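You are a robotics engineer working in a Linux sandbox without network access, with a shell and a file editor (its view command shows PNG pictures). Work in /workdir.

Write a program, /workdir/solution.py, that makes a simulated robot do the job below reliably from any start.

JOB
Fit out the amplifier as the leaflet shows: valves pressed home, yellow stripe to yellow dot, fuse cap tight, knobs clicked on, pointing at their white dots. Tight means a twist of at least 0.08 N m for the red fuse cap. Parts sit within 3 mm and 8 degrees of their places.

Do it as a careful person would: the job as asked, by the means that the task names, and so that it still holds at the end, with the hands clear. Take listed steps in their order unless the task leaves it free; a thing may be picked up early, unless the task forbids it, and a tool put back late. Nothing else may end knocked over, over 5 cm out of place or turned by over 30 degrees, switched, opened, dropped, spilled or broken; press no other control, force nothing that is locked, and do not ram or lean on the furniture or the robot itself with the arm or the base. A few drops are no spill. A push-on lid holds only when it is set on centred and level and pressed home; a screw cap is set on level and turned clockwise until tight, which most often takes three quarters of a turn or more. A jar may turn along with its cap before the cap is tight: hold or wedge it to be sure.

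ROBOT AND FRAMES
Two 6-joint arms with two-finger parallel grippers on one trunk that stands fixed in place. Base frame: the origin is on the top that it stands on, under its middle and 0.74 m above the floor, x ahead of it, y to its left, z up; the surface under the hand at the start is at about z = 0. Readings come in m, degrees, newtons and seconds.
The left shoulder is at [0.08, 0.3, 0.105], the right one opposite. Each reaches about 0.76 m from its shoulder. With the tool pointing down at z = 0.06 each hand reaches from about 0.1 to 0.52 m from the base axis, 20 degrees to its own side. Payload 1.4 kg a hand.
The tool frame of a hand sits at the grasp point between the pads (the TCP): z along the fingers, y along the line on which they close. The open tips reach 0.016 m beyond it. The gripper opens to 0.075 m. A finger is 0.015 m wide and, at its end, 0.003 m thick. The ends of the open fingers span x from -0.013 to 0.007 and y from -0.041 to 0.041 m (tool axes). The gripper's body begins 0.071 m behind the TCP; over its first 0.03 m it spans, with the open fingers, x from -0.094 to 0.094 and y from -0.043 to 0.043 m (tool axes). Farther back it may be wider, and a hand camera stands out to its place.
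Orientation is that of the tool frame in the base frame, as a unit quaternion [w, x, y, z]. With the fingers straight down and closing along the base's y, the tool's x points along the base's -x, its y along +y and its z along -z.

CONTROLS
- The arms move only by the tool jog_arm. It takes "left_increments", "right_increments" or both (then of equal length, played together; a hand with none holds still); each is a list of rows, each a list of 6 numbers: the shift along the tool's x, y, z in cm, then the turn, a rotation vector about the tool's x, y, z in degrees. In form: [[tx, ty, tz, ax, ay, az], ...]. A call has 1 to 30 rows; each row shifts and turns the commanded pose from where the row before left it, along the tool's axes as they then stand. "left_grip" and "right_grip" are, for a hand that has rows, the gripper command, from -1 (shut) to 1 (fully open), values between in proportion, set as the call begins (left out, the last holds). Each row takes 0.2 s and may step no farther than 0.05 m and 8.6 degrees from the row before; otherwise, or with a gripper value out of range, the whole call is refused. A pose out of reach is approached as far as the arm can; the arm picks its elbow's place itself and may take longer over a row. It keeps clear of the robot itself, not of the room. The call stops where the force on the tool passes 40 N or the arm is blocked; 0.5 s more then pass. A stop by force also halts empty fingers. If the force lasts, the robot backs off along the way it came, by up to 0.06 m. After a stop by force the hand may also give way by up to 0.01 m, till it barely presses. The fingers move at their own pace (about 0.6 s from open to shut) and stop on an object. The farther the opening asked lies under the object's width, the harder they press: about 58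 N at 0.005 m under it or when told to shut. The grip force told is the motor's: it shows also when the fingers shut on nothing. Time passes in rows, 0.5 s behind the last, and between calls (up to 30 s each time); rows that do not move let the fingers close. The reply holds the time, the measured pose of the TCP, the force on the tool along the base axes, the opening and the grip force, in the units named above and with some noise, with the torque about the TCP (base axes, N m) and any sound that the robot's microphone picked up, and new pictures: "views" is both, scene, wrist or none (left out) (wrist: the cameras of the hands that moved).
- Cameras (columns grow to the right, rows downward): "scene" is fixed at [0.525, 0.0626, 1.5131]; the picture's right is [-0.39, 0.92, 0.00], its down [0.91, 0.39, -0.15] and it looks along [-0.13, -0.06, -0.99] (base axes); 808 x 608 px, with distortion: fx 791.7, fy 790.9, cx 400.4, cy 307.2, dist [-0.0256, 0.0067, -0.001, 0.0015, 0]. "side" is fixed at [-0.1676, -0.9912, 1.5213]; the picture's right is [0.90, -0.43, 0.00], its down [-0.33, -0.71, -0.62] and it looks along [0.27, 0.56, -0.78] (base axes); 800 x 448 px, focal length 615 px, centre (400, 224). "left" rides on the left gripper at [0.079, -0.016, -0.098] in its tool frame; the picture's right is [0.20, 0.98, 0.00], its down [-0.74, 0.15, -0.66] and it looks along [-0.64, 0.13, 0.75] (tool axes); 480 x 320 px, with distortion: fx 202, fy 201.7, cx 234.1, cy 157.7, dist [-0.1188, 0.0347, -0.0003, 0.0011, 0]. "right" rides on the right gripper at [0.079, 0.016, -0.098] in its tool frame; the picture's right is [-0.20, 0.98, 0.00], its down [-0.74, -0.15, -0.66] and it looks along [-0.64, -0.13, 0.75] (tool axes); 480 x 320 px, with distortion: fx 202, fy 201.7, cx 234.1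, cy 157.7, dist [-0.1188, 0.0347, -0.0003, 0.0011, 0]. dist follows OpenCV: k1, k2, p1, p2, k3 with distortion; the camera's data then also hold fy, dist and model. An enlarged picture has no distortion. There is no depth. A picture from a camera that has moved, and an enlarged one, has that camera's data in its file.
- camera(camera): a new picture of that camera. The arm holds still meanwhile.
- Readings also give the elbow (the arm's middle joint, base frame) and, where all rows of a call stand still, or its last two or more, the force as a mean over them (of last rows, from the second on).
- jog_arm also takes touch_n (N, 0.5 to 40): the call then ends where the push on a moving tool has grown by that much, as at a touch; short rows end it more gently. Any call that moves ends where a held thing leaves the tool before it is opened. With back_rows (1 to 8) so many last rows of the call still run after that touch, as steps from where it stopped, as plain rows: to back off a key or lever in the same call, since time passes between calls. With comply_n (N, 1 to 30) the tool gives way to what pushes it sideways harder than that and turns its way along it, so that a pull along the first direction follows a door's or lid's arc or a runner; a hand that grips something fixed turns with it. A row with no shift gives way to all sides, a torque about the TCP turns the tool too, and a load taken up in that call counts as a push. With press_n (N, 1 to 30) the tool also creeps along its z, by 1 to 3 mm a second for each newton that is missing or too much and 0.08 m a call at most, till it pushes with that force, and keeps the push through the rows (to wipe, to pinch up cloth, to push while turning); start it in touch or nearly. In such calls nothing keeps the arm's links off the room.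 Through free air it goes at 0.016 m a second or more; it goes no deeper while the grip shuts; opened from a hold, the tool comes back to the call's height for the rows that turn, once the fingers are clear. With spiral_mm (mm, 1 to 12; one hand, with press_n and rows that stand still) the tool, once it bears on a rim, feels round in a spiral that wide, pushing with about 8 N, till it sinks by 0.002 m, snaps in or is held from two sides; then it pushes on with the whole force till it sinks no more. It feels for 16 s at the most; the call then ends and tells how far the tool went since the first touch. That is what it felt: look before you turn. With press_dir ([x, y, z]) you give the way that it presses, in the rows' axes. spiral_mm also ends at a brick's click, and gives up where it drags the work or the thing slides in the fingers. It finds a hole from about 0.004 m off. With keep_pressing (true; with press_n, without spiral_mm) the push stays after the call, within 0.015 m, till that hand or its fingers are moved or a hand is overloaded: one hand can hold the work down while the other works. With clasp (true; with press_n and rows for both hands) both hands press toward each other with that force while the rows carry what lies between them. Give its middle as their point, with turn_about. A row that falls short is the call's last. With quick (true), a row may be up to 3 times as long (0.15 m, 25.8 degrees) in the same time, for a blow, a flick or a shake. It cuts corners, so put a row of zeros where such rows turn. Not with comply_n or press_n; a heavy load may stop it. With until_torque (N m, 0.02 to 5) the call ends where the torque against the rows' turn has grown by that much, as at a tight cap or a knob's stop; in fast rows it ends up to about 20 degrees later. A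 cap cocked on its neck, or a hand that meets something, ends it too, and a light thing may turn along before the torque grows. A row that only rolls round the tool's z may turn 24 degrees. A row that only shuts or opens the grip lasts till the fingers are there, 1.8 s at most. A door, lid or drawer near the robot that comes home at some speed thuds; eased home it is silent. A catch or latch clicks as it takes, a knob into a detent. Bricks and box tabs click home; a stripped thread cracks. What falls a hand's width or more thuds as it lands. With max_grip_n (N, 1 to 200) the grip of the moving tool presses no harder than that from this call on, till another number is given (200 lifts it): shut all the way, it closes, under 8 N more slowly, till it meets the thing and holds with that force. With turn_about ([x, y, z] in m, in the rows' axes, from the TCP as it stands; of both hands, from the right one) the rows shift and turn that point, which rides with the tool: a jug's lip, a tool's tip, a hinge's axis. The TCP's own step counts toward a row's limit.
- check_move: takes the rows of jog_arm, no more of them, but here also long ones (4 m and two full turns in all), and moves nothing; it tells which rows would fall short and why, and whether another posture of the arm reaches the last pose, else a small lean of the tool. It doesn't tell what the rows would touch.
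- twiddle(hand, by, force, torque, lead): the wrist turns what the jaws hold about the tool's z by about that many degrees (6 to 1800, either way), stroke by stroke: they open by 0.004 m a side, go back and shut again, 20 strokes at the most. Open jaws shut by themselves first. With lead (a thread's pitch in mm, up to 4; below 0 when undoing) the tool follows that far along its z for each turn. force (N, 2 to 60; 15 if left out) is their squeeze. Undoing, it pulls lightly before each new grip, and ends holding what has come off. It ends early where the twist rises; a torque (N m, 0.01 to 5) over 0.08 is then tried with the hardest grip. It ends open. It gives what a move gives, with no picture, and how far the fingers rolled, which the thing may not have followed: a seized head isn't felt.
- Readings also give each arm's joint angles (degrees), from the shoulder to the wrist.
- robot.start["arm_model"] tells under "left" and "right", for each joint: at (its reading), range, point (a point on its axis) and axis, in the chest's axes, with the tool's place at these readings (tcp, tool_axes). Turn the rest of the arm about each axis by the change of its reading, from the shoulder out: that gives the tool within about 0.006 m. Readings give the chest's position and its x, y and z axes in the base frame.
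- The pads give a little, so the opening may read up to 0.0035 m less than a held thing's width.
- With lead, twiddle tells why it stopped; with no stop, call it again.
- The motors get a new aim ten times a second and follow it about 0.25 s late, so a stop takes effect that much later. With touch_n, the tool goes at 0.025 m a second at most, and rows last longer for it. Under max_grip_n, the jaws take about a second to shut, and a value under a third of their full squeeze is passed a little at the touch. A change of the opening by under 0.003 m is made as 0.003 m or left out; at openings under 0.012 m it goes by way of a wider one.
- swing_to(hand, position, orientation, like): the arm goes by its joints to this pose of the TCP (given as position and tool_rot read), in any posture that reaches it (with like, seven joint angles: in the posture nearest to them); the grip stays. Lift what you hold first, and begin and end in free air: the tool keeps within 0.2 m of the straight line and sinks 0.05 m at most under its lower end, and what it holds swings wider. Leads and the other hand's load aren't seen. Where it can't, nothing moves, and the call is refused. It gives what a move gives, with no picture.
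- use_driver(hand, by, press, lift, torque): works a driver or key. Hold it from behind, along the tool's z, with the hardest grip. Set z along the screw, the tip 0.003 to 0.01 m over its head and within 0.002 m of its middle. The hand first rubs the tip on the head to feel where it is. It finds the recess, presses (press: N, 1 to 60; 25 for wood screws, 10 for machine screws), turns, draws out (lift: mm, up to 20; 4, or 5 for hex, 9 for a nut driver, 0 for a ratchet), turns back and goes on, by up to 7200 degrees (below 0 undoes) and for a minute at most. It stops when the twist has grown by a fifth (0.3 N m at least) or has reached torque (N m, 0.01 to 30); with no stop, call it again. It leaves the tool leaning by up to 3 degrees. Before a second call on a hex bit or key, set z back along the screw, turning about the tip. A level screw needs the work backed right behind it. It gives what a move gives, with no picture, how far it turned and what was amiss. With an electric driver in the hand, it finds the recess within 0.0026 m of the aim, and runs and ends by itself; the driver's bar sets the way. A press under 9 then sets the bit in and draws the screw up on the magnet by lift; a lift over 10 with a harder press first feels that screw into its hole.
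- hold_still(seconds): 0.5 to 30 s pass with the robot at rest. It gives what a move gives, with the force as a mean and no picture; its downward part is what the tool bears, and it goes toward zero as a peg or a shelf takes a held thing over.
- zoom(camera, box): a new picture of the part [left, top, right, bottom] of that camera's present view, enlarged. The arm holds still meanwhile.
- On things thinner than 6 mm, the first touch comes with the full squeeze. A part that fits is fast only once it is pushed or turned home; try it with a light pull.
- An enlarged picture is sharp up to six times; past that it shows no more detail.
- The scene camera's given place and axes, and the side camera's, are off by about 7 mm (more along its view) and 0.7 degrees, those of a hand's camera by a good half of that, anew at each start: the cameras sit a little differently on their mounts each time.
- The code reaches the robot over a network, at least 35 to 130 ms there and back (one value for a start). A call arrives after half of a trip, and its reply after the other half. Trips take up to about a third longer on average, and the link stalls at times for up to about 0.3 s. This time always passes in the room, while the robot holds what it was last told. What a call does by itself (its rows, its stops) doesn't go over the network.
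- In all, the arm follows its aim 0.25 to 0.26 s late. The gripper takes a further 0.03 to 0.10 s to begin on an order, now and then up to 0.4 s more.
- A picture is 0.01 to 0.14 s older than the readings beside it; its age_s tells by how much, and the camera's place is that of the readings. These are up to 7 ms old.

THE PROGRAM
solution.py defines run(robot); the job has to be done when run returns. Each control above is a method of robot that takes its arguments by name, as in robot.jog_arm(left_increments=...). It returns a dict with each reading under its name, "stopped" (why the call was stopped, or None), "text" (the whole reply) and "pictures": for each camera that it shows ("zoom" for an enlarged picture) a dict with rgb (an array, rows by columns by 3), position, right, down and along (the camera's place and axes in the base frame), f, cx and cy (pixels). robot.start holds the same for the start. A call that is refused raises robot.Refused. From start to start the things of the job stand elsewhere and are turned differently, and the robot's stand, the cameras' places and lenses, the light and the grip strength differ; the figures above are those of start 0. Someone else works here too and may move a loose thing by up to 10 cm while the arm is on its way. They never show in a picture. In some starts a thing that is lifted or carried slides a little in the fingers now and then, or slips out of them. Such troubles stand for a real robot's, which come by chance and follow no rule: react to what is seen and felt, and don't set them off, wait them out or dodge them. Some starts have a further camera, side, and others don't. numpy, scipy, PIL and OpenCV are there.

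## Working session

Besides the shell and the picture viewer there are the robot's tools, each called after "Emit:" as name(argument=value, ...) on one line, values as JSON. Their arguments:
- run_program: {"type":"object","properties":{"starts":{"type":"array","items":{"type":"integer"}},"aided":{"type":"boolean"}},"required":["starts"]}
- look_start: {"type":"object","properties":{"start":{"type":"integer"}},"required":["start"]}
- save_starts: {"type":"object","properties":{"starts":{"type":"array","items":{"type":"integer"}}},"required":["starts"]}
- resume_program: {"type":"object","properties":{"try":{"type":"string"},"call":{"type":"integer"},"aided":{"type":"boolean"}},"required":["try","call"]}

Start 0 reads:
t: 0.0
left_position: [0.3979, 0.2971, 0.1278]
left_tool_rot: [-0.01, 0.0, 1.0, -0.001]
left_force: [0.0, -0.3, -0.3]
left_torque: [0.0, -0.01, -0.03]
left_grip_width: 0.0751
left_grasp_force: 0.0
left_joint angles: [0.4, 26.1, 0.0, 72.0, 83.1, 89.9, 0.3]
left_elbow: [0.196, 0.299, 0.342]
right_position: [0.3987, -0.297, 0.1278]
right_tool_rot: [-0.01, 0.0, 1.0, 0.002]
right_force: [0.7, -0.7, 0.2]
right_torque: [0.0, -0.02, -0.04]
right_grip_width: 0.0751
right_grasp_force: 0.0
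right_joint angles: [0.4, 26.1, 0.0, 72.0, 83.0, 89.8, 0.4]
right_elbow: [0.196, -0.2991, 0.3419]
chest position: [0.0001, -0.0, 0.1049]
chest axes: [[1.0, 0.0, 0.0], [0.0, 1.0, 0.0], [0.0, 0.0, 1.0]]
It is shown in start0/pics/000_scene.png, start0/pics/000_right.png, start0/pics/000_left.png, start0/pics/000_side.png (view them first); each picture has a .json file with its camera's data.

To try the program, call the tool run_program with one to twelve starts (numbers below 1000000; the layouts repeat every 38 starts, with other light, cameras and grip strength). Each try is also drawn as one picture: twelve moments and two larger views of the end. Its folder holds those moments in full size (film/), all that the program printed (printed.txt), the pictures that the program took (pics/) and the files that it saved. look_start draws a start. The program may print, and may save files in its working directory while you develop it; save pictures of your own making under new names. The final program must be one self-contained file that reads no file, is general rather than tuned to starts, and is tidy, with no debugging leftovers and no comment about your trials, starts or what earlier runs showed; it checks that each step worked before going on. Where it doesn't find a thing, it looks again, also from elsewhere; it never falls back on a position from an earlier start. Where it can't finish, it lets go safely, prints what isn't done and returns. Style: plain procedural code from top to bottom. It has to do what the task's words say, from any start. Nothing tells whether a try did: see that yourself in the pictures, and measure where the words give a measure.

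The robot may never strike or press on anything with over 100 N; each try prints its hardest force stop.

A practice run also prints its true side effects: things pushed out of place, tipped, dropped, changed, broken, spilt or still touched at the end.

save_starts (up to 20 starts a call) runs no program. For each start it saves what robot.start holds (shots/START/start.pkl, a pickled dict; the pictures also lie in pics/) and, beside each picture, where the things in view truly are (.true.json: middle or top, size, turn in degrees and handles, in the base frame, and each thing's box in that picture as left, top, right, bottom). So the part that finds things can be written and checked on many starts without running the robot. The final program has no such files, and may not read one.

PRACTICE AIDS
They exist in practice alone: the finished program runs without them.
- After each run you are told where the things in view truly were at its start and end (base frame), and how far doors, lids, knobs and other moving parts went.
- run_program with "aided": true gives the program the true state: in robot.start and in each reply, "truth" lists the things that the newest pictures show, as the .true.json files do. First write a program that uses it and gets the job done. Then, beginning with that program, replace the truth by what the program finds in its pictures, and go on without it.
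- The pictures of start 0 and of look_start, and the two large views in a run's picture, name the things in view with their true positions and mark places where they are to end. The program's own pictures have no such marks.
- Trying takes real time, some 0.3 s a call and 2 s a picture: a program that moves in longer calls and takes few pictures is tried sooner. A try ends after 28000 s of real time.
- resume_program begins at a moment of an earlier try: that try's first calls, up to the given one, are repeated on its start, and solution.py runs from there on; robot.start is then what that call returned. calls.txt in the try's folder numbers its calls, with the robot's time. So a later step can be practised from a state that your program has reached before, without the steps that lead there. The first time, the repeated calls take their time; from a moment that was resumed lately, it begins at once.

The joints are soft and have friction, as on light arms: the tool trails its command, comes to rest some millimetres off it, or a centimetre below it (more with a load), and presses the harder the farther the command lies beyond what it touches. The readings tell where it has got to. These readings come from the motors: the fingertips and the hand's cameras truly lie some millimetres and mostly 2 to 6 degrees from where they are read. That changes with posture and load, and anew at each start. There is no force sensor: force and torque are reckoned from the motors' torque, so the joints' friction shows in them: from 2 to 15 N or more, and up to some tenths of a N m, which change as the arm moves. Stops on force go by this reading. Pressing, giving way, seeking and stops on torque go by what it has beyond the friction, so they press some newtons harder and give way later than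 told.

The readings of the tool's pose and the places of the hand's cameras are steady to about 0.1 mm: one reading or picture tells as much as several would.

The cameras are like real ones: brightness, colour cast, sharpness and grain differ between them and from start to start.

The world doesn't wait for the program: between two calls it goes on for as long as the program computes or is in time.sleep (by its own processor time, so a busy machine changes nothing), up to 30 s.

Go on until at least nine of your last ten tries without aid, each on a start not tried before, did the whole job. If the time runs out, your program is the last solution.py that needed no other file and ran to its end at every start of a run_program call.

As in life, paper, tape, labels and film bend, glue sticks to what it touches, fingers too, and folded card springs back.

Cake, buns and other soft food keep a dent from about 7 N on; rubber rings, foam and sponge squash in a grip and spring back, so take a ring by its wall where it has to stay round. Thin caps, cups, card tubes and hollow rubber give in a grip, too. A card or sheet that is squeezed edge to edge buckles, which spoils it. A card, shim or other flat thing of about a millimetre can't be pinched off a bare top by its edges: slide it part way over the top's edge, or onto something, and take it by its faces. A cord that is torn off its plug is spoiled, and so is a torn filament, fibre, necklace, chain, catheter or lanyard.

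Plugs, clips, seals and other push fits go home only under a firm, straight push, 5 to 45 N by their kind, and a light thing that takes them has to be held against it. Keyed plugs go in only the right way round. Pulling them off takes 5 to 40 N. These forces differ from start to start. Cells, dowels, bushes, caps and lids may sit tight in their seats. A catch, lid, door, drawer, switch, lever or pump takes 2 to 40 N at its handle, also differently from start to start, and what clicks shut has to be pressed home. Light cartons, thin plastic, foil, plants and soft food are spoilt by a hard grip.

```bash
cd /workdir; ls -laR . | head -50; for f in start0/pics/*.json; do echo $f; cat $f; echo; done; nproc; python3 --version
```

```text
.:
total 16
drwxr-xr-x  4 agent agent 4096 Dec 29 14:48 .
drwxr-xr-x 22 root  root  4096 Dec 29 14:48 ..
drwxr-xr-x  2 agent agent 4096 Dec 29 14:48 pics
drwxr-xr-x  3 agent agent 4096 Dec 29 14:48 start0

./pics:
total 8
drwxr-xr-x 2 agent agent 4096 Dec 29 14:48 .
drwxr-xr-x 4 agent agent 4096 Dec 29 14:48 ..

./start0:
total 12
drwxr-xr-x 3 agent agent 4096 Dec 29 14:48 .
drwxr-xr-x 4 agent agent 4096 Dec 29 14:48 ..
drwxr-xr-x 2 agent agent 4096 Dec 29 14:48 pics

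./start0/pics:
total 1776
drwxr-xr-x 2 agent agent   4096 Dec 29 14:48 .
drwxr-xr-x 3 agent agent   4096 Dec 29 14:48 ..
-rw-r--r-- 1 agent agent    275 Jan  1  1970 000_left.json
-rw-r--r-- 1 agent agent 219351 Jan  1  1970 000_left.png
-rw-r--r-- 1 agent agent    278 Jan  1  1970 000_right.json
-rw-r--r-- 1 agent agent 233455 Jan  1  1970 000_right.png
-rw-r--r-- 1 agent agent    273 Jan  1  1970 000_scene.json
-rw-r--r-- 1 agent agent 679968 Jan  1  1970 000_scene.png
-rw-r--r-- 1 agent agent    200 Jan  1  1970 000_side.json
-rw-r--r-- 1 agent agent 654424 Jan  1  1970 000_side.png
start0/pics/000_left.json
{"position": [0.322, 0.2817, 0.2267], "right": [-0.2024, 0.9793, 0.0019], "down": [0.7533, 0.1544, 0.6393], "along": [0.6257, 0.1308, -0.769], "f": 202.0, "cx": 234.1, "cy": 157.7, "fy": 201.7, "dist": [-0.1188, 0.0347, -0.0003, 0.0011, 0], "model": "radial", "age_s": 0.022}
start0/pics/000_right.json
{"position": [0.3214, -0.2812, 0.227], "right": [0.2032, 0.9791, -0.0012], "down": [0.7512, -0.1551, 0.6416], "along": [0.6281, -0.1312, -0.767], "f": 202.0, "cx": 234.1, "cy": 157.7, "fy": 201.7, "dist": [-0.1188, 0.0347, -0.0003, 0.0011, 0], "model": "radial", "age_s": 0.039}
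start0/pics/000_scene.json
{"position": [0.525, 0.0626, 1.5131], "right": [-0.3892, 0.9211, 0.0], "down": [0.9112, 0.385, -0.1462], "along": [-0.1347, -0.0569, -0.9893], "f": 791.7, "cx": 400.4, "cy": 307.2, "fy": 790.9, "dist": [-0.0256, 0.0067, -0.001, 0.0015, 0], "model": "radial", "age_s": 0.07}
start0/pics/000_side.json
{"position": [-0.1676, -0.9912, 1.5213], "right": [0.9049, -0.4256, 0.0], "down": [-0.3326, -0.7073, -0.6238], "along": [0.2655, 0.5645, -0.7816], "f": 615.4, "cx": 400.0, "cy": 224.0, "age_s": 0.098}
2
Python 3.13.15
```

View /workdir/start0/pics/000_scene.png

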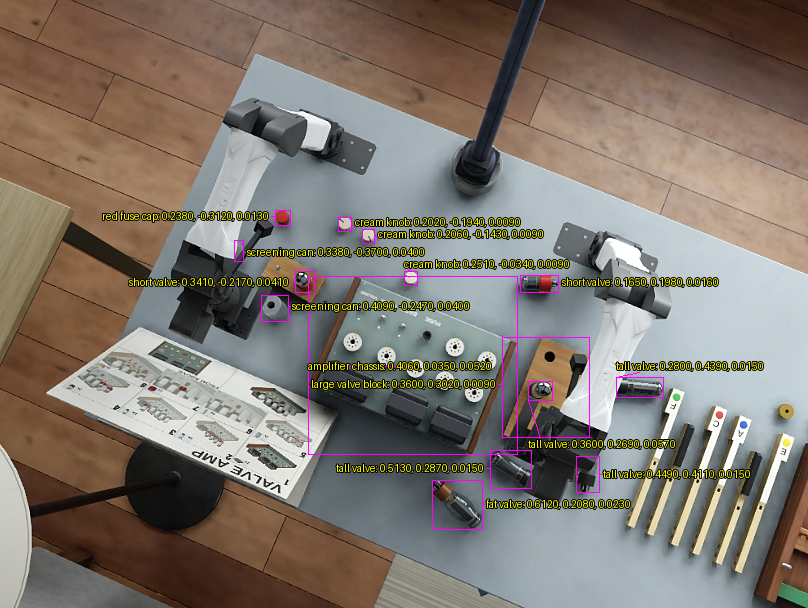

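View /workdir/start0/pics/000_right.png

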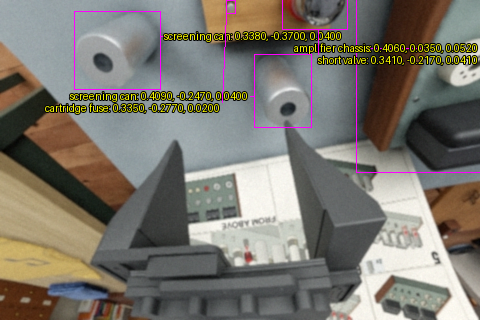

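View /workdir/start0/pics/000_left.png

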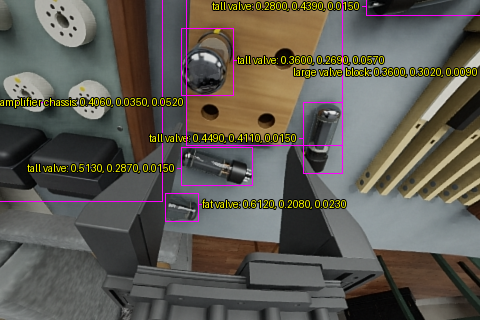

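View /workdir/start0/pics/000_side.png

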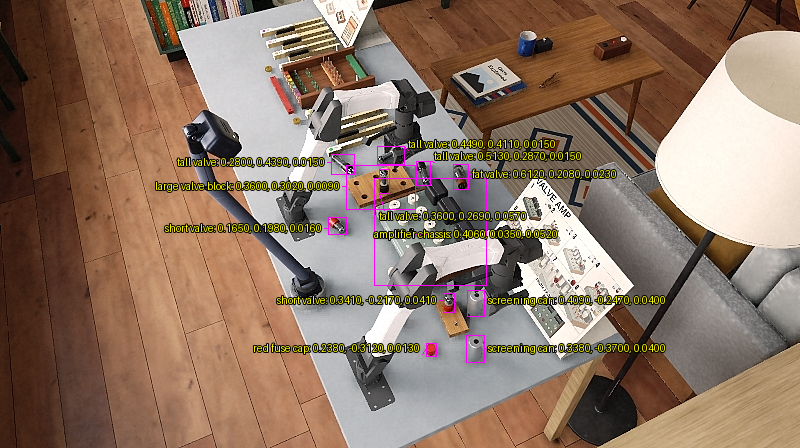

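Emit:
save_starts(starts=[0,1,2,3,4,5,6,7,8,9,10,11,12,13,14,15,16,17,18,19])

```text
shots/0: start.pkl, pics/000_scene.true.json, pics/000_right.true.json, pics/000_left.true.json, pics/000_side.true.json
shots/1: start.pkl, pics/000_scene.true.json, pics/000_right.true.json, pics/000_left.true.json, pics/000_side.true.json
shots/2: start.pkl, pics/000_scene.true.json, pics/000_right.true.json, pics/000_left.true.json, pics/000_side.true.json
shots/3: start.pkl, pics/000_scene.true.json, pics/000_right.true.json, pics/000_left.true.json, pics/000_side.true.json
shots/4: start.pkl, pics/000_scene.true.json, pics/000_right.true.json, pics/000_left.true.json, pics/000_side.true.json
shots/5: start.pkl, pics/000_scene.true.json, pics/000_right.true.json, pics/000_left.true.json, pics/000_side.true.json
shots/6: start.pkl, pics/000_scene.true.json, pics/000_right.true.json, pics/000_left.true.json, pics/000_side.true.json
shots/7: start.pkl, pics/000_scene.true.json, pics/000_right.true.json, pics/000_left.true.json, pics/000_side.true.json
shots/8: start.pkl, pics/000_scene.true.json, pics/000_right.true.json, pics/000_left.true.json, pics/000_side.true.json
shots/9: start.pkl, pics/000_scene.true.json, pics/000_right.true.json, pics/000_left.true.json, pics/000_side.true.json
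shots/10: start.pkl, pics/000_scene.true.json, pics/000_right.true.json, pics/000_left.true.json, pics/000_side.true.json
shots/11: start.pkl, pics/000_scene.true.json, pics/000_right.true.json, pics/000_left.true.json, pics/000_side.true.json
shots/12: start.pkl, pics/000_scene.true.json, pics/000_right.true.json, pics/000_left.true.json, pics/000_side.true.json
shots/13: start.pkl, pics/000_scene.true.json, pics/000_right.true.json, pics/000_left.true.json, pics/000_side.true.json
shots/14: start.pkl, pics/000_scene.true.json, pics/000_right.true.json, pics/000_left.true.json, pics/000_side.true.json
shots/15: start.pkl, pics/000_scene.true.json, pics/000_right.true.json, pics/000_left.true.json, pics/000_side.true.json
shots/16: start.pkl, pics/000_scene.true.json, pics/000_right.true.json, pics/000_left.true.json, pics/000_side.true.json
shots/17: start.pkl, pics/000_scene.true.json, pics/000_right.true.json, pics/000_left.true.json, pics/000_side.true.json
shots/18: start.pkl, pics/000_scene.true.json, pics/000_right.true.json, pics/000_left.true.json, pics/000_side.true.json
shots/19: start.pkl, pics/000_scene.true.json, pics/000_right.true.json, pics/000_left.true.json, pics/000_side.true.json
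```

Emit:
save_starts(starts=[20,21,22,23,24,25,26,27,28,29,30,31,32,33,34,35,36,37,38,39])

```text
shots/20: start.pkl, pics/000_scene.true.json, pics/000_right.true.json, pics/000_left.true.json, pics/000_side.true.json
shots/21: start.pkl, pics/000_scene.true.json, pics/000_right.true.json, pics/000_left.true.json, pics/000_side.true.json
shots/22: start.pkl, pics/000_scene.true.json, pics/000_right.true.json, pics/000_left.true.json, pics/000_side.true.json
shots/23: start.pkl, pics/000_scene.true.json, pics/000_right.true.json, pics/000_left.true.json, pics/000_side.true.json
shots/24: start.pkl, pics/000_scene.true.json, pics/000_right.true.json, pics/000_left.true.json, pics/000_side.true.json
shots/25: start.pkl, pics/000_scene.true.json, pics/000_right.true.json, pics/000_left.true.json, pics/000_side.true.json
shots/26: start.pkl, pics/000_scene.true.json, pics/000_right.true.json, pics/000_left.true.json, pics/000_side.true.json
shots/27: start.pkl, pics/000_scene.true.json, pics/000_right.true.json, pics/000_left.true.json, pics/000_side.true.json
shots/28: start.pkl, pics/000_scene.true.json, pics/000_right.true.json, pics/000_left.true.json, pics/000_side.true.json
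shots/29: start.pkl, pics/000_scene.true.json, pics/000_right.true.json, pics/000_left.true.json, pics/000_side.true.json
shots/30: start.pkl, pics/000_scene.true.json, pics/000_right.true.json, pics/000_left.true.json, pics/000_side.true.json
shots/31: start.pkl, pics/000_scene.true.json, pics/000_right.true.json, pics/000_left.true.json, pics/000_side.true.json
shots/32: start.pkl, pics/000_scene.true.json, pics/000_right.true.json, pics/000_left.true.json, pics/000_side.true.json
shots/33: start.pkl, pics/000_scene.true.json, pics/000_right.true.json, pics/000_left.true.json, pics/000_side.true.json
shots/34: start.pkl, pics/000_scene.true.json, pics/000_right.true.json, pics/000_left.true.json, pics/000_side.true.json
shots/35: start.pkl, pics/000_scene.true.json, pics/000_right.true.json, pics/000_left.true.json, pics/000_side.true.json
shots/36: start.pkl, pics/000_scene.true.json, pics/000_right.true.json, pics/000_left.true.json, pics/000_side.true.json
shots/37: start.pkl, pics/000_scene.true.json, pics/000_right.true.json, pics/000_left.true.json, pics/000_side.true.json
shots/38: start.pkl, pics/000_scene.true.json, pics/000_right.true.json, pics/000_left.true.json, pics/000_side.true.json
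shots/39: start.pkl, pics/000_scene.true.json, pics/000_right.true.json, pics/000_left.true.json, pics/000_side.true.json
```

```bash
cd /workdir; ls -la shots/0 shots/0/pics; cat shots/0/pics/000_scene.true.json; echo; python3 -c "
import pickle
s=pickle.load(open('shots/0/start.pkl','rb'))
for k,v in s.items():
    if k=='pictures':
        for c,p in v.items(): print(c,{a:(b.shape if a=='rgb' else b) for a,b in p.items()})
    else: print(k,v)
"
```

```text
shots/0:
total 3408
drwxr-xr-x  3 agent agent    4096 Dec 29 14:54 .
drwxr-xr-x 42 agent agent    4096 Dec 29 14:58 ..
drwxr-xr-x  2 agent agent    4096 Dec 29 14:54 pics
-rw-r--r--  1 agent agent 3475932 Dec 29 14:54 start.pkl

shots/0/pics:
total 1776
drwxr-xr-x 2 agent agent   4096 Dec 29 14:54 .
drwxr-xr-x 3 agent agent   4096 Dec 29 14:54 ..
-rw-r--r-- 1 agent agent    275 Jan  1  1970 000_left.json
-rw-r--r-- 1 agent agent 213392 Jan  1  1970 000_left.png
-rw-r--r-- 1 agent agent   2537 Jan  1  1970 000_left.true.json
-rw-r--r-- 1 agent agent    278 Jan  1  1970 000_right.json
-rw-r--r-- 1 agent agent 233943 Jan  1  1970 000_right.png
-rw-r--r-- 1 agent agent   2474 Jan  1  1970 000_right.true.json
-rw-r--r-- 1 agent agent    273 Jan  1  1970 000_scene.json
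-rw-r--r-- 1 agent agent 674206 Jan  1  1970 000_scene.png
-rw-r--r-- 1 agent agent   2772 Jan  1  1970 000_scene.true.json
-rw-r--r-- 1 agent agent    200 Jan  1  1970 000_side.json
-rw-r--r-- 1 agent agent 643803 Jan  1  1970 000_side.png
-rw-r--r-- 1 agent agent   2685 Jan  1  1970 000_side.true.json
{"time_s": 0.0, "things": [{"name": "amplifier chassis", "centre": [0.406, 0.035, 0.052], "size": [0.328, 0.224, 0.104], "yaw": -90.0, "tilt": 0, "foot_top_z": [0.0, 0.104], "box": [308, 276, 517, 454]}, {"name": "screening can", "centre": [0.338, -0.37, 0.04], "size": [0.039, 0.037, 0.079], "yaw": -59.0, "tilt": 0, "foot_top_z": [0.0, 0.079], "box": [234, 240, 243, 261]}, {"name": "screening can", "centre": [0.409, -0.247, 0.04], "size": [0.039, 0.037, 0.079], "yaw": -169.0, "tilt": 0, "foot_top_z": [0.0, 0.079], "box": [261, 295, 288, 321]}, {"name": "cartridge fuse", "centre": [0.335, -0.277, 0.02], "size": [0.006, 0.006, 0.032], "yaw": -96.0, "tilt": 0, "foot_top_z": [0.004, 0.036]}, {"name": "tall valve", "centre": [0.28, 0.439, 0.015], "size": [0.032, 0.032, 0.104], "yaw": -173.0, "tilt": 92, "foot_top_z": [-0.004, 0.035], "box": [616, 377, 663, 397]}, {"name": "tall valve", "centre": [0.36, 0.269, 0.057], "size": [0.032, 0.032, 0.104], "yaw": -90.0, "tilt": 0, "foot_top_z": [0.005, 0.109], "box": [528, 381, 552, 400]}, {"name": "tall valve", "centre": [0.513, 0.287, 0.015], "size": [0.032, 0.032, 0.104], "yaw": -21.0, "tilt": 92, "foot_top_z": [-0.004, 0.035], "box": [490, 450, 531, 488]}, {"name": "tall valve", "centre": [0.449, 0.411, 0.015], "size": [0.032, 0.032, 0.104], "yaw": -91.0, "tilt": 92, "foot_top_z": [-0.004, 0.035], "box": [576, 456, 599, 492]}, {"name": "fat valve", "centre": [0.612, 0.208, 0.023], "size": [0.044, 0.044, 0.115], "yaw": 152.0, "tilt":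 98, "foot_top_z": [-0.016, 0.062], "box": [432, 480, 482, 529]}, {"name": "short valve", "centre": [0.165, 0.198, 0.016], "size": [0.032, 0.032, 0.071], "yaw": -12.0, "tilt": 96, "foot_top_z": [-0.006, 0.037], "box": [520, 275, 558, 292]}, {"name": "short valve", "centre": [0.341, -0.217, 0.041], "size": [0.032, 0.032, 0.071], "yaw": -96.0, "tilt": 0, "foot_top_z": [0.005, 0.076], "box": [295, 271, 314, 292]}, {"name": "red fuse cap", "centre": [0.238, -0.312, 0.013], "size": [0.025, 0.025, 0.026], "yaw": -86.0, "tilt": 0, "foot_top_z": [0.0, 0.026], "box": [275, 210, 290, 225]}, {"name": "cream knob", "centre": [0.251, -0.034, 0.009], "size": [0.024, 0.024, 0.018], "yaw": -177.0, "tilt": 0, "foot_top_z": [0.0, 0.018], "box": [404, 271, 417, 285]}, {"name": "cream knob", "centre": [0.206, -0.143, 0.009], "size": [0.024, 0.024, 0.018], "yaw": -41.0, "tilt": 0, "foot_top_z": [0.0, 0.018], "box": [362, 229, 374, 243]}, {"name": "cream knob", "centre": [0.202, -0.194, 0.009], "size": [0.024, 0.024, 0.018], "yaw": 161.0, "tilt": 0, "foot_top_z": [0.0, 0.018], "box": [338, 217, 351, 231]}, {"name": "large valve block", "centre": [0.36, 0.302, 0.009], "size": [0.12, 0.2, 0.018], "yaw": -90.0, "tilt": 0, "foot_top_z": [0.0, 0.018], "box": [502, 337, 589, 437]}]}
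stopped None
text t: 0.0
left_position: [0.3979, 0.2971, 0.1278]
left_tool_rot: [-0.01, 0.0, 1.0, -0.001]
left_force: [0.0, -0.3, -0.3]
left_torque: [0.0, -0.01, -0.03]
left_grip_width: 0.0751
left_grasp_force: 0.0
left_joint angles: [0.4, 26.1, 0.0, 72.0, 83.1, 89.9, 0.3]
left_elbow: [0.196, 0.299, 0.342]
right_position: [0.3987, -0.297, 0.1278]
right_tool_rot: [-0.01, 0.0, 1.0, 0.002]
right_force: [0.7, -0.7, 0.2]
right_torque: [0.0, -0.02, -0.04]
right_grip_width: 0.0751
right_grasp_force: 0.0
right_joint angles: [0.4, 26.1, 0.0, 72.0, 83.0, 89.8, 0.4]
right_elbow: [0.196, -0.2991, 0.3419]
chest position: [0.0001, -0.0, 0.1049]
chest axes: [[1.0, 0.0, 0.0], [0.0, 1.0, 0.0], [0.0, 0.0, 1.0]]
t 0.0
left_position [0.3979, 0.2971, 0.1278]
left_tool_rot [-0.01, 0.0, 1.0, -0.001]
left_force [0.0, -0.3, -0.3]
left_torque [0.0, -0.01, -0.03]
left_grip_width 0.0751
left_grasp_force 0.0
left_joint angles [0.4, 26.1, 0.0, 72.0, 83.1, 89.9, 0.3]
left_elbow [0.196, 0.299, 0.342]
right_position [0.3987, -0.297, 0.1278]
right_tool_rot [-0.01, 0.0, 1.0, 0.002]
right_force [0.7, -0.7, 0.2]
right_torque [0.0, -0.02, -0.04]
right_grip_width 0.0751
right_grasp_force 0.0
right_joint angles [0.4, 26.1, 0.0, 72.0, 83.0, 89.8, 0.4]
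right_elbow [0.196, -0.2991, 0.3419]
chest position [0.0001, -0.0, 0.1049]
chest axes [[1.0, 0.0, 0.0], [0.0, 1.0, 0.0], [0.0, 0.0, 1.0]]
scene {'position': array([0.525 , 0.0626, 1.5131]), 'right': array([-0.3892,  0.9211,  0.    ]), 'down': array([ 0.9112,  0.385 , -0.1462]), 'along': array([-0.1347, -0.0569, -0.9893]), 'f': 791.7, 'cx': 400.4, 'cy': 307.2, 'fy': 790.9, 'dist': array([-0.0256,  0.0067, -0.001 ,  0.0015,  0.    ]), 'model': 'radial', 'age_s': 0.07, 'rgb': (608, 808, 3)}
right {'position': array([ 0.3214, -0.2812,  0.227 ]), 'right': array([ 0.2032,  0.9791, -0.0012]), 'down': array([ 0.7512, -0.1551,  0.6416]), 'along': array([ 0.6281, -0.1312, -0.767 ]), 'f': 202.0, 'cx': 234.1, 'cy': 157.7, 'fy': 201.7, 'dist': array([-0.1188,  0.0347, -0.0003,  0.0011,  0.    ]), 'model': 'radial', 'age_s': 0.039, 'rgb': (320, 480, 3)}
left {'position': array([0.322 , 0.2817, 0.2267]), 'right': array([-0.2024,  0.9793,  0.0019]), 'down': array([0.7533, 0.1544, 0.6393]), 'along': array([ 0.6257,  0.1308, -0.769 ]), 'f': 202.0, 'cx': 234.1, 'cy': 157.7, 'fy': 201.7, 'dist': array([-0.1188,  0.0347, -0.0003,  0.0011,  0.    ]), 'model': 'radial', 'age_s': 0.022, 'rgb': (320, 480, 3)}
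side {'position': array([-0.1676, -0.9912,  1.5213]), 'right': array([ 0.9049, -0.4256,  0.    ]), 'down': array([-0.3326, -0.7073, -0.6238]), 'along': array([ 0.2655,  0.5645, -0.7816]), 'f': 615.4, 'cx': 400.0, 'cy': 224.0, 'age_s': 0.098, 'rgb': (448, 800, 3)}
arm_model {'left': {'at': [0.37, 26.1, 0.0, 72.0, 83.13, 89.87, 0.34], 'range': [[-148.0, 173.0], [-88.0, 118.0], [0.0, 0.0], [2.0, 175.0], [-88.0, 88.0], [2.0, 178.0], [-118.0, 118.0]], 'point': [[0.06, 0.3, -0.0409], [0.08, 0.2998, 0.0], [0.08, 0.2998, 0.0], [0.1961, 0.2991, 0.2371], [0.4471, 0.2975, 0.262], [0.485, 0.2973, 0.1872], [0.4448, 0.2974, 0.1527]], 'axis': [[0.0, 0.0, -1.0], [0.0065, 1.0, 0.0], [0.0, 0.0, 0.0], [0.0065, 1.0, 0.0], [0.0065, 1.0, 0.0], [0.9997, -0.0065, -0.0215], [0.0216, 0.0022, 0.9998]], 'slides': [False, False, False, False, False, False, False], 'tcp': [0.398, 0.2972, 0.0227], 'tool_axes': [[-0.9998, 0.0006, 0.0216], [0.0006, 1.0, -0.0022], [-0.0216, -0.0022, -0.9998]]}, 'right': {'at': [0.37, 26.1, 0.0, 71.96, 82.99, 89.79, 0.39], 'range': [[-148.0, 173.0], [-88.0, 118.0], [0.0, 0.0], [2.0, 175.0], [-88.0, 88.0], [2.0, 178.0], [-118.0, 118.0]], 'point': [[0.06, -0.3, -0.0409], [0.08, -0.2998, 0.0], [0.08, -0.2998, 0.0], [0.1961, -0.2991, 0.2371], [0.4471, -0.2975, 0.2622], [0.4853, -0.2973, 0.1874], [0.4451, -0.2974, 0.1529]], 'axis': [[0.0, 0.0, 1.0], [-0.0064, 1.0, 0.0], [0.0, 0.0, 0.0], [-0.0064, 1.0, 0.0], [-0.0064, 1.0, 0.0], [-0.9998, -0.0064, 0.0184], [-0.0185, 0.0035, -0.9998]], 'slides': [False, False, False, False, False, False, False], 'tcp': [0.3987, -0.2969, 0.0227], 'tool_axes': [[-0.9998, 0.0003, 0.0185], [0.0004, 1.0, 0.0035], [-0.0185, 0.0035, -0.9998]]}}
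```

```bash
cd /workdir; mkdir -p tools view; python3 -c "
import cv2,numpy as np
ims=[cv2.imread(f'shots/{i}/pics/000_scene.png') for i in range(40)]
print([im.shape for im in ims])
for k in range(0,40,6):
    t=[cv2.resize(im,(660,496)) for im in ims[k:k+6]]
    while len(t)<6:t.append(t[0]*0)
    cv2.imwrite(f'view/sc{k}.png',np.vstack([np.hstack(t[:3]),np.hstack(t[3:])]))
"
```

```text
[(608, 808, 3), (608, 808, 3), (608, 808, 3), (608, 808, 3), (608, 808, 3), (608, 808, 3), (608, 808, 3), (608, 808, 3), (608, 808, 3), (608, 808, 3), (608, 808, 3), (608, 808, 3), (608, 808, 3), (608, 808, 3), (608, 808, 3), (608, 808, 3), (608, 808, 3), (608, 808, 3), (608, 808, 3), (608, 808, 3), (608, 808, 3), (608, 808, 3), (608, 808, 3), (608, 808, 3), (608, 808, 3), (608, 808, 3), (608, 808, 3), (608, 808, 3), (608, 808, 3), (608, 808, 3), (608, 808, 3), (608, 808, 3), (608, 808, 3), (608, 808, 3), (608, 808, 3), (608, 808, 3), (608, 808, 3), (608, 808, 3), (608, 808, 3), (608, 808, 3)]
```

View /workdir/view/sc0.png

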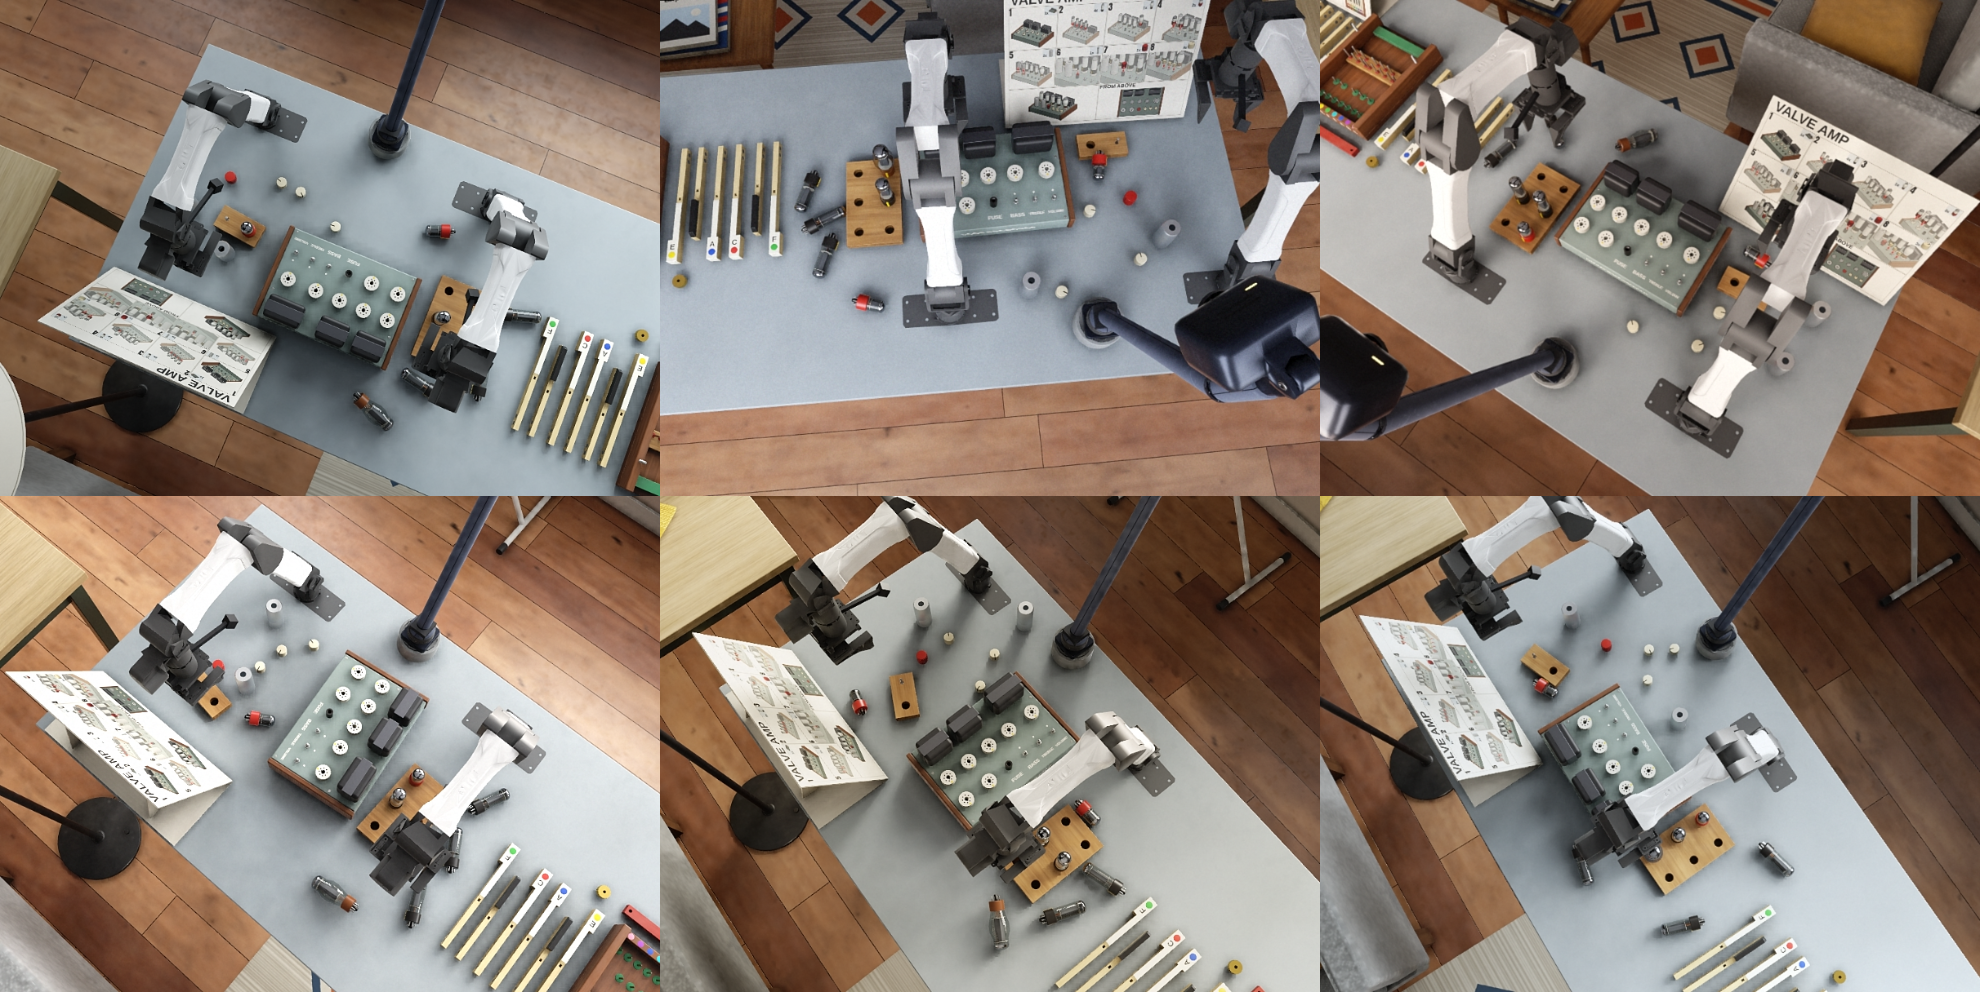

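```bash
cd /workdir; cat > tools/summ.py <<'E'
import json,glob,pickle,sys
import numpy as np
for i in range(40):
    th={}
    for f in glob.glob(f'shots/{i}/pics/*.true.json'):
        for t in json.load(open(f))['things']:
            th[(t['name'],tuple(t['centre']))]=t
    s=pickle.load(open(f'shots/{i}/start.pkl','rb'))
    print('==',i,'L',s['left_position'],'R',s['right_position'],'cam',s['pictures']['scene']['position'],round(s['pictures']['scene']['f']),'side' in s['pictures'], 'sh',s['arm_model']['left']['point'][0],s['chest position'])
    if i<int(sys.argv[1]):
      for k in sorted(th):
        t=th[k];print('   ',t['name'],t['centre'],t['size'],t['yaw'],t['tilt'],{a:b for a,b in t.items() if a not in('name','centre','size','yaw','tilt','box','foot_top_z')})
E
python3 tools/summ.py 3
cat > solution.py <<'E'
import numpy as np
def run(robot):
    for b in ([40,330,340,510],[40,320,190,435],[110,350,260,465],[190,400,340,510],[300,270,520,455]):
        r=robot.zoom(camera='scene',box=b)
        print(r['text']); print({k:(v.shape if k=='rgb' else v) for k,v in r['pictures']['zoom'].items()})
E
```

```text
== 0 L [0.3979, 0.2971, 0.1278] R [0.3987, -0.297, 0.1278] cam [0.525  0.0626 1.5131] 792 True sh [0.06, 0.3, -0.0409] [0.0001, -0.0, 0.1049]
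    amplifier chassis [0.406, 0.035, 0.052] [0.328, 0.224, 0.104] -90.0 0 {}
    cartridge fuse [0.335, -0.277, 0.02] [0.006, 0.006, 0.032] -96.0 0 {}
    cream knob [0.202, -0.194, 0.009] [0.024, 0.024, 0.018] 161.0 0 {}
    cream knob [0.206, -0.143, 0.009] [0.024, 0.024, 0.018] -41.0 0 {}
    cream knob [0.251, -0.034, 0.009] [0.024, 0.024, 0.018] -177.0 0 {}
    fat valve [0.612, 0.208, 0.023] [0.044, 0.044, 0.115] 152.0 98 {}
    large valve block [0.36, 0.302, 0.009] [0.12, 0.2, 0.018] -90.0 0 {}
    red fuse cap [0.238, -0.312, 0.013] [0.025, 0.025, 0.026] -86.0 0 {}
    screening can [0.338, -0.37, 0.04] [0.039, 0.037, 0.079] -59.0 0 {}
    screening can [0.409, -0.247, 0.04] [0.039, 0.037, 0.079] -169.0 0 {}
    short valve [0.165, 0.198, 0.016] [0.032, 0.032, 0.071] -12.0 96 {}
    short valve [0.341, -0.217, 0.041] [0.032, 0.032, 0.071] -96.0 0 {}
    tall valve [0.28, 0.439, 0.015] [0.032, 0.032, 0.104] -173.0 92 {}
    tall valve [0.36, 0.269, 0.057] [0.032, 0.032, 0.104] -90.0 0 {}
    tall valve [0.449, 0.411, 0.015] [0.032, 0.032, 0.104] -91.0 92 {}
    tall valve [0.513, 0.287, 0.015] [0.032, 0.032, 0.104] -21.0 92 {}
== 1 L [0.3979, 0.297, 0.1224] R [0.3975, -0.297, 0.1209] cam [-0.1713  0.2516  1.1151] 664 True sh [0.06, 0.3, -0.0409] [0.0, 0.0001, 0.1051]
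    amplifier chassis [0.323, 0.189, 0.052] [0.328, 0.224, 0.104] -88.0 0 {}
    cartridge fuse [0.409, -0.103, 0.02] [0.006, 0.006, 0.032] -90.0 0 {}
    cream knob [0.074, 0.064, 0.009] [0.024, 0.024, 0.018] 150.0 0 {}
    cream knob [0.131, -0.113, 0.009] [0.024, 0.024, 0.018] -83.0 0 {}
    cream knob [0.251, -0.02, 0.009] [0.024, 0.024, 0.018] 161.0 0 {}
    fat valve [0.38, 0.419, 0.062] [0.044, 0.044, 0.115] -90.0 0 {}
    large valve block [0.31, 0.452, 0.009] [0.12, 0.2, 0.018] -90.0 0 {}
    red fuse cap [0.272, -0.112, 0.013] [0.025, 0.025, 0.026] 165.0 0 {}
    screening can [0.086, 0.132, 0.04] [0.039, 0.037, 0.079] 103.0 0 {}
    screening can [0.174, -0.167, 0.04] [0.039, 0.037, 0.079] -112.0 0 {}
    short valve [0.08, 0.468, 0.016] [0.032, 0.032, 0.071] -49.0 96 {}
    short valve [0.354, -0.055, 0.018] [0.032, 0.032, 0.071] 177.0 100 {}
    tall valve [0.193, 0.558, 0.015] [0.032, 0.032, 0.104] -120.0 92 {}
    tall valve [0.274, 0.562, 0.015] [0.032, 0.032, 0.104] 15.0 92 {}
    tall valve [0.31, 0.419, 0.057] [0.032, 0.032, 0.104] -90.0 0 {}
    tall valve [0.346, 0.599, 0.015] [0.032, 0.032, 0.104] -121.0 92 {}
== 2 L [0.398, 0.2967, 0.118] R [0.3967, -0.2972, 0.1234] cam [-0.0249 -0.2451  1.0822] 617 True sh [0.06, 0.3, -0.0409] [0.0001, -0.0001, 0.1051]
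    amplifier chassis [0.335, -0.01, 0.052] [0.328, 0.224, 0.104] -90.0 0 {}
    cartridge fuse [0.355, -0.295, 0.02] [0.006, 0.006, 0.032] -87.0 0 {}
    cream knob [0.153, -0.096, 0.009] [0.024, 0.024, 0.018] -48.0 0 {}
    cream knob [0.189, -0.235, 0.009] [0.024, 0.024, 0.018] -132.0 0 {}
    cream knob [0.277, -0.24, 0.009] [0.024, 0.024, 0.018] -165.0 0 {}
    fat valve [0.545, 0.14, 0.023] [0.044, 0.044, 0.115] 49.0 98 {}
    red fuse cap [0.175, -0.302, 0.013] [0.025, 0.025, 0.026] -67.0 0 {}
    screening can [0.24, -0.397, 0.04] [0.039, 0.037, 0.079] 126.0 0 {}
    screening can [0.371, -0.415, 0.04] [0.039, 0.037, 0.079] 8.0 0 {}
    short valve [0.204, 0.218, 0.041] [0.032, 0.032, 0.071] -90.0 0 {}
    short valve [0.431, -0.252, 0.016] [0.032, 0.032, 0.071] 143.0 96 {}
    small valve block [0.353, -0.262, 0.009] [0.112, 0.056, 0.018] -87.0 0 {}
    tall valve [0.274, 0.218, 0.057] [0.032, 0.032, 0.104] -90.0 0 {}
    tall valve [0.274, 0.284, 0.057] [0.032, 0.032, 0.104] -90.0 0 {}
    tall valve [0.345, 0.408, 0.015] [0.032, 0.032, 0.104] 69.0 92 {}
    tall valve [0.468, 0.332, 0.015] [0.032, 0.032, 0.104] -48.0 92 {}
== 3 L [0.3982, 0.2973, 0.1136] R [0.3984, -0.2969, 0.1208] cam [0.6825 0.2734 1.4183] 792 True sh [0.06, 0.3, -0.0409] [-0.0, -0.0001, 0.1048]
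== 4 L [0.3973, 0.2969, 0.113] R [0.3982, -0.2969, 0.1204] cam [0.5964 0.475  1.4248] 792 True sh [0.06, 0.3, -0.0409] [0.0, -0.0001, 0.105]
== 5 L [0.3978, 0.2968, 0.1126] R [0.398, -0.2973, 0.1193] cam [0.4706 0.4042 1.4745] 759 True sh [0.06, 0.3, -0.0409] [-0.0, -0.0001, 0.1049]
== 6 L [0.3971, 0.297, 0.1142] R [0.3974, -0.2973, 0.1214] cam [0.1539 0.0369 1.0968] 541 True sh [0.06, 0.3, -0.0409] [0.0, 0.0, 0.105]
== 7 L [0.3979, 0.2968, 0.102] R [0.3985, -0.2976, 0.1256] cam [ 0.3838 -0.4181  1.5167] 711 True sh [0.06, 0.3, -0.0409] [-0.0, -0.0, 0.1048]
== 8 L [0.397, 0.2964, 0.116] R [0.3958, -0.2969, 0.1231] cam [ 0.072 -0.089  1.118] 704 True sh [0.06, 0.3, -0.0409] [0.0001, 0.0001, 0.1051]
== 9 L [0.3966, 0.2969, 0.1198] R [0.3989, -0.2971, 0.1264] cam [0.457  0.5192 1.4149] 792 True sh [0.06, 0.3, -0.0409] [0.0001, -0.0, 0.1049]
== 10 L [0.2034, 0.5194, 0.1104] R [0.3982, -0.2972, 0.1206] cam [0.573  0.0232 1.1464] 653 True sh [0.06, 0.3, -0.0409] [-0.0, -0.0001, 0.1049]
== 11 L [0.3971, 0.297, 0.1272] R [0.3985, -0.2975, 0.1284] cam [0.5444 0.1998 1.126 ] 644 True sh [0.06, 0.3, -0.0409] [0.0, 0.0001, 0.1049]
== 12 L [0.3946, 0.2969, 0.1129] R [0.3985, -0.2967, 0.1192] cam [0.3636 0.2281 1.481 ] 714 True sh [0.06, 0.3, -0.0409] [0.0, -0.0001, 0.105]
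== 13 L [0.3978, 0.2971, 0.1161] R [0.3982, -0.2964, 0.1292] cam [-0.0138 -0.3297  1.2128] 561 True sh [0.06, 0.3, -0.0409] [-0.0001, 0.0001, 0.105]
== 14 L [0.3991, 0.297, 0.1185] R [0.3976, -0.2976, 0.1209] cam [ 0.7835 -0.7814  1.2027] 710 True sh [0.06, 0.3, -0.0409] [-0.0002, -0.0, 0.1051]
== 15 L [0.3972, 0.2973, 0.1135] R [0.3982, -0.2974, 0.1204] cam [0.1083 0.4129 1.4507] 792 True sh [0.06, 0.3, -0.0409] [0.0001, -0.0001, 0.1051]
== 16 L [0.3948, 0.2965, 0.1129] R [0.399, -0.2967, 0.1193] cam [-0.1418 -0.062   1.411 ] 792 True sh [0.06, 0.3, -0.0409] [0.0, 0.0, 0.1049]
== 17 L [0.2126, 0.6182, 0.1122] R [0.398, -0.297, 0.1198] cam [ 0.083  -0.0519  1.1527] 732 True sh [0.06, 0.3, -0.0409] [-0.0001, -0.0001, 0.1051]
== 18 L [0.3978, 0.2968, 0.1133] R [0.398, -0.2971, 0.1201] cam [ 0.0706 -0.1841  1.0945] 645 True sh [0.06, 0.3, -0.0409] [-0.0001, 0.0, 0.105]
== 19 L [0.3972, 0.297, 0.1194] R [0.3989, -0.2969, 0.1259] cam [0.4595 0.4671 1.0798] 562 True sh [0.06, 0.3, -0.0409] [0.0001, 0.0001, 0.1051]
== 20 L [0.3987, 0.2992, 0.1296] R [0.3978, -0.2966, 0.1229] cam [ 0.0213 -0.0776  1.12  ] 707 True sh [0.06, 0.3, -0.0409] [-0.0001, -0.0, 0.1052]
== 21 L [0.2113, 0.6193, 0.1129] R [0.3975, -0.2974, 0.1209] cam [0.0239 0.1207 1.0886] 662 True sh [0.06, 0.3, -0.0409] [-0.0001, 0.0002, 0.1049]
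== 22 L [0.3948, 0.2969, 0.1128] R [0.3986, -0.2967, 0.119] cam [ 0.1416 -0.0893  1.4876] 792 True sh [0.06, 0.3, -0.0409] [0.0002, 0.0001, 0.1052]
== 23 L [0.3956, 0.2967, 0.1135] R [0.1709, -0.5364, 0.1205] cam [ 0.1803 -0.2647  1.1841] 612 True sh [0.06, 0.3, -0.0409] [0.0, 0.0, 0.105]
== 24 L [0.206, 0.6211, 0.1174] R [0.3976, -0.2974, 0.1246] cam [0.0418 0.1662 1.1293] 700 True sh [0.06, 0.3, -0.0409] [0.0001, -0.0001, 0.1049]
== 25 L [0.3982, 0.2969, 0.1125] R [0.3976, -0.2969, 0.1207] cam [0.3807 0.398  1.4812] 792 True sh [0.06, 0.3, -0.0409] [0.0, 0.0001, 0.105]
== 26 L [0.3968, 0.2971, 0.1186] R [0.3987, -0.2968, 0.1252] cam [0.0784 0.1181 1.0811] 730 True sh [0.06, 0.3, -0.0409] [0.0002, 0.0001, 0.1052]
== 27 L [0.3972, 0.2971, 0.1293] R [0.3971, -0.297, 0.1222] cam [0.4213 0.3853 1.1036] 632 True sh [0.06, 0.3, -0.0409] [-0.0, 0.0, 0.105]
== 28 L [0.2336, 0.5006, 0.1132] R [0.3976, -0.2967, 0.1204] cam [0.0886 0.1272 1.1429] 775 True sh [0.06, 0.3, -0.0409] [-0.0002, -0.0001, 0.1048]
== 29 L [0.395, 0.2971, 0.1143] R [0.3983, -0.2971, 0.1206] cam [ 0.0634 -0.1184  1.0646] 619 True sh [0.06, 0.3, -0.0409] [-0.0, -0.0001, 0.1051]
== 30 L [0.3972, 0.297, 0.1136] R [0.398, -0.2977, 0.12] cam [ 0.3073 -0.1412  1.1032] 486 True sh [0.06, 0.3, -0.0409] [-0.0001, -0.0001, 0.1049]
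== 31 L [0.397, 0.2969, 0.124] R [0.3977, -0.297, 0.1172] cam [-0.0858  0.0123  0.6262] 359 True sh [0.06, 0.3, -0.0409] [0.0001, -0.0001, 0.1051]
== 32 L [0.3976, 0.2969, 0.1143] R [0.3973, -0.2973, 0.1211] cam [0.3569 0.2198 1.1401] 597 True sh [0.06, 0.3, -0.0409] [-0.0001, 0.0002, 0.1049]
== 33 L [0.3972, 0.297, 0.1125] R [0.3979, -0.2971, 0.1191] cam [0.5685 0.2654 1.4508] 792 True sh [0.06, 0.3, -0.0409] [0.0, 0.0, 0.1051]
== 34 L [0.3982, 0.2974, 0.1123] R [0.3976, -0.297, 0.1193] cam [ 0.1059 -0.2564  1.0869] 639 True sh [0.06, 0.3, -0.0409] [0.0, -0.0001, 0.105]
== 35 L [0.3986, 0.2972, 0.1143] R [0.3986, -0.297, 0.128] cam [ 0.0206 -0.4035  1.1258] 654 True sh [0.06, 0.3, -0.0409] [-0.0001, 0.0, 0.1048]
== 36 L [0.3949, 0.2967, 0.1153] R [0.3973, -0.2968, 0.1217] cam [ 0.6392 -0.0197  1.1107] 659 True sh [0.06, 0.3, -0.0409] [-0.0001, 0.0, 0.1048]
== 37 L [0.3978, 0.2967, 0.1177] R [0.3979, -0.297, 0.1249] cam [-0.1079  0.1769  1.465 ] 792 True sh [0.06, 0.3, -0.0409] [-0.0, 0.0, 0.105]
== 38 L [0.3979, 0.2973, 0.1278] R [0.3989, -0.2969, 0.1279] cam [0.559  0.1468 1.1401] 623 True sh [0.06, 0.3, -0.0409] [-0.0, 0.0001, 0.105]
== 39 L [0.398, 0.297, 0.1222] R [0.3971, -0.2971, 0.121] cam [-0.2661  0.194   1.4559] 792 True sh [0.06, 0.3, -0.0409] [-0.0, 0.0001, 0.105]
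```

View /workdir/shots/1/pics/000_scene.png

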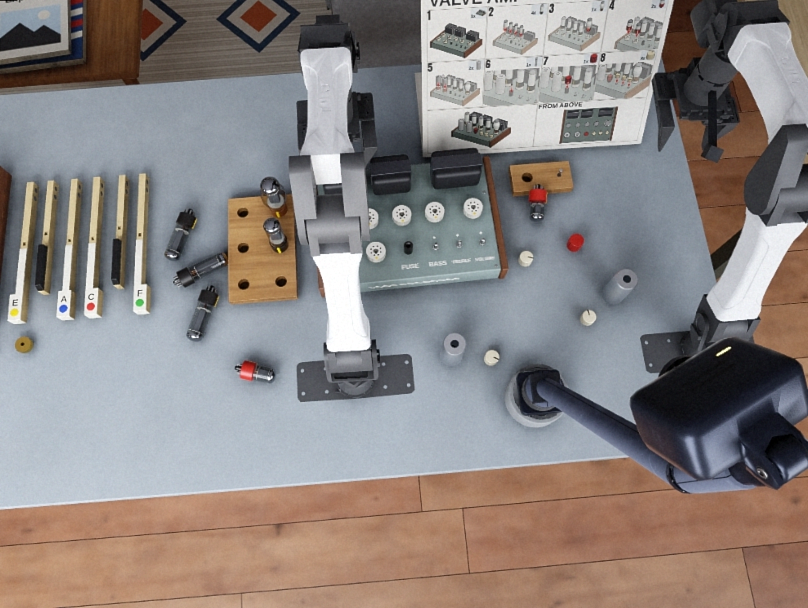

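```bash
cd /workdir; cat > solution.py <<'E'
import numpy as np
def run(robot):
    for b in ([410,0,680,160],[415,0,550,65],[540,0,675,65],[415,50,550,110],[535,50,670,110],[415,95,550,160],[535,95,670,160],[350,150,510,295]):
        r=robot.zoom(camera='scene',box=b)
        print(r['text']); print({k:(v.shape if k=='rgb' else v) for k,v in r['pictures']['zoom'].items()})
E
```

```text
(no output)
```

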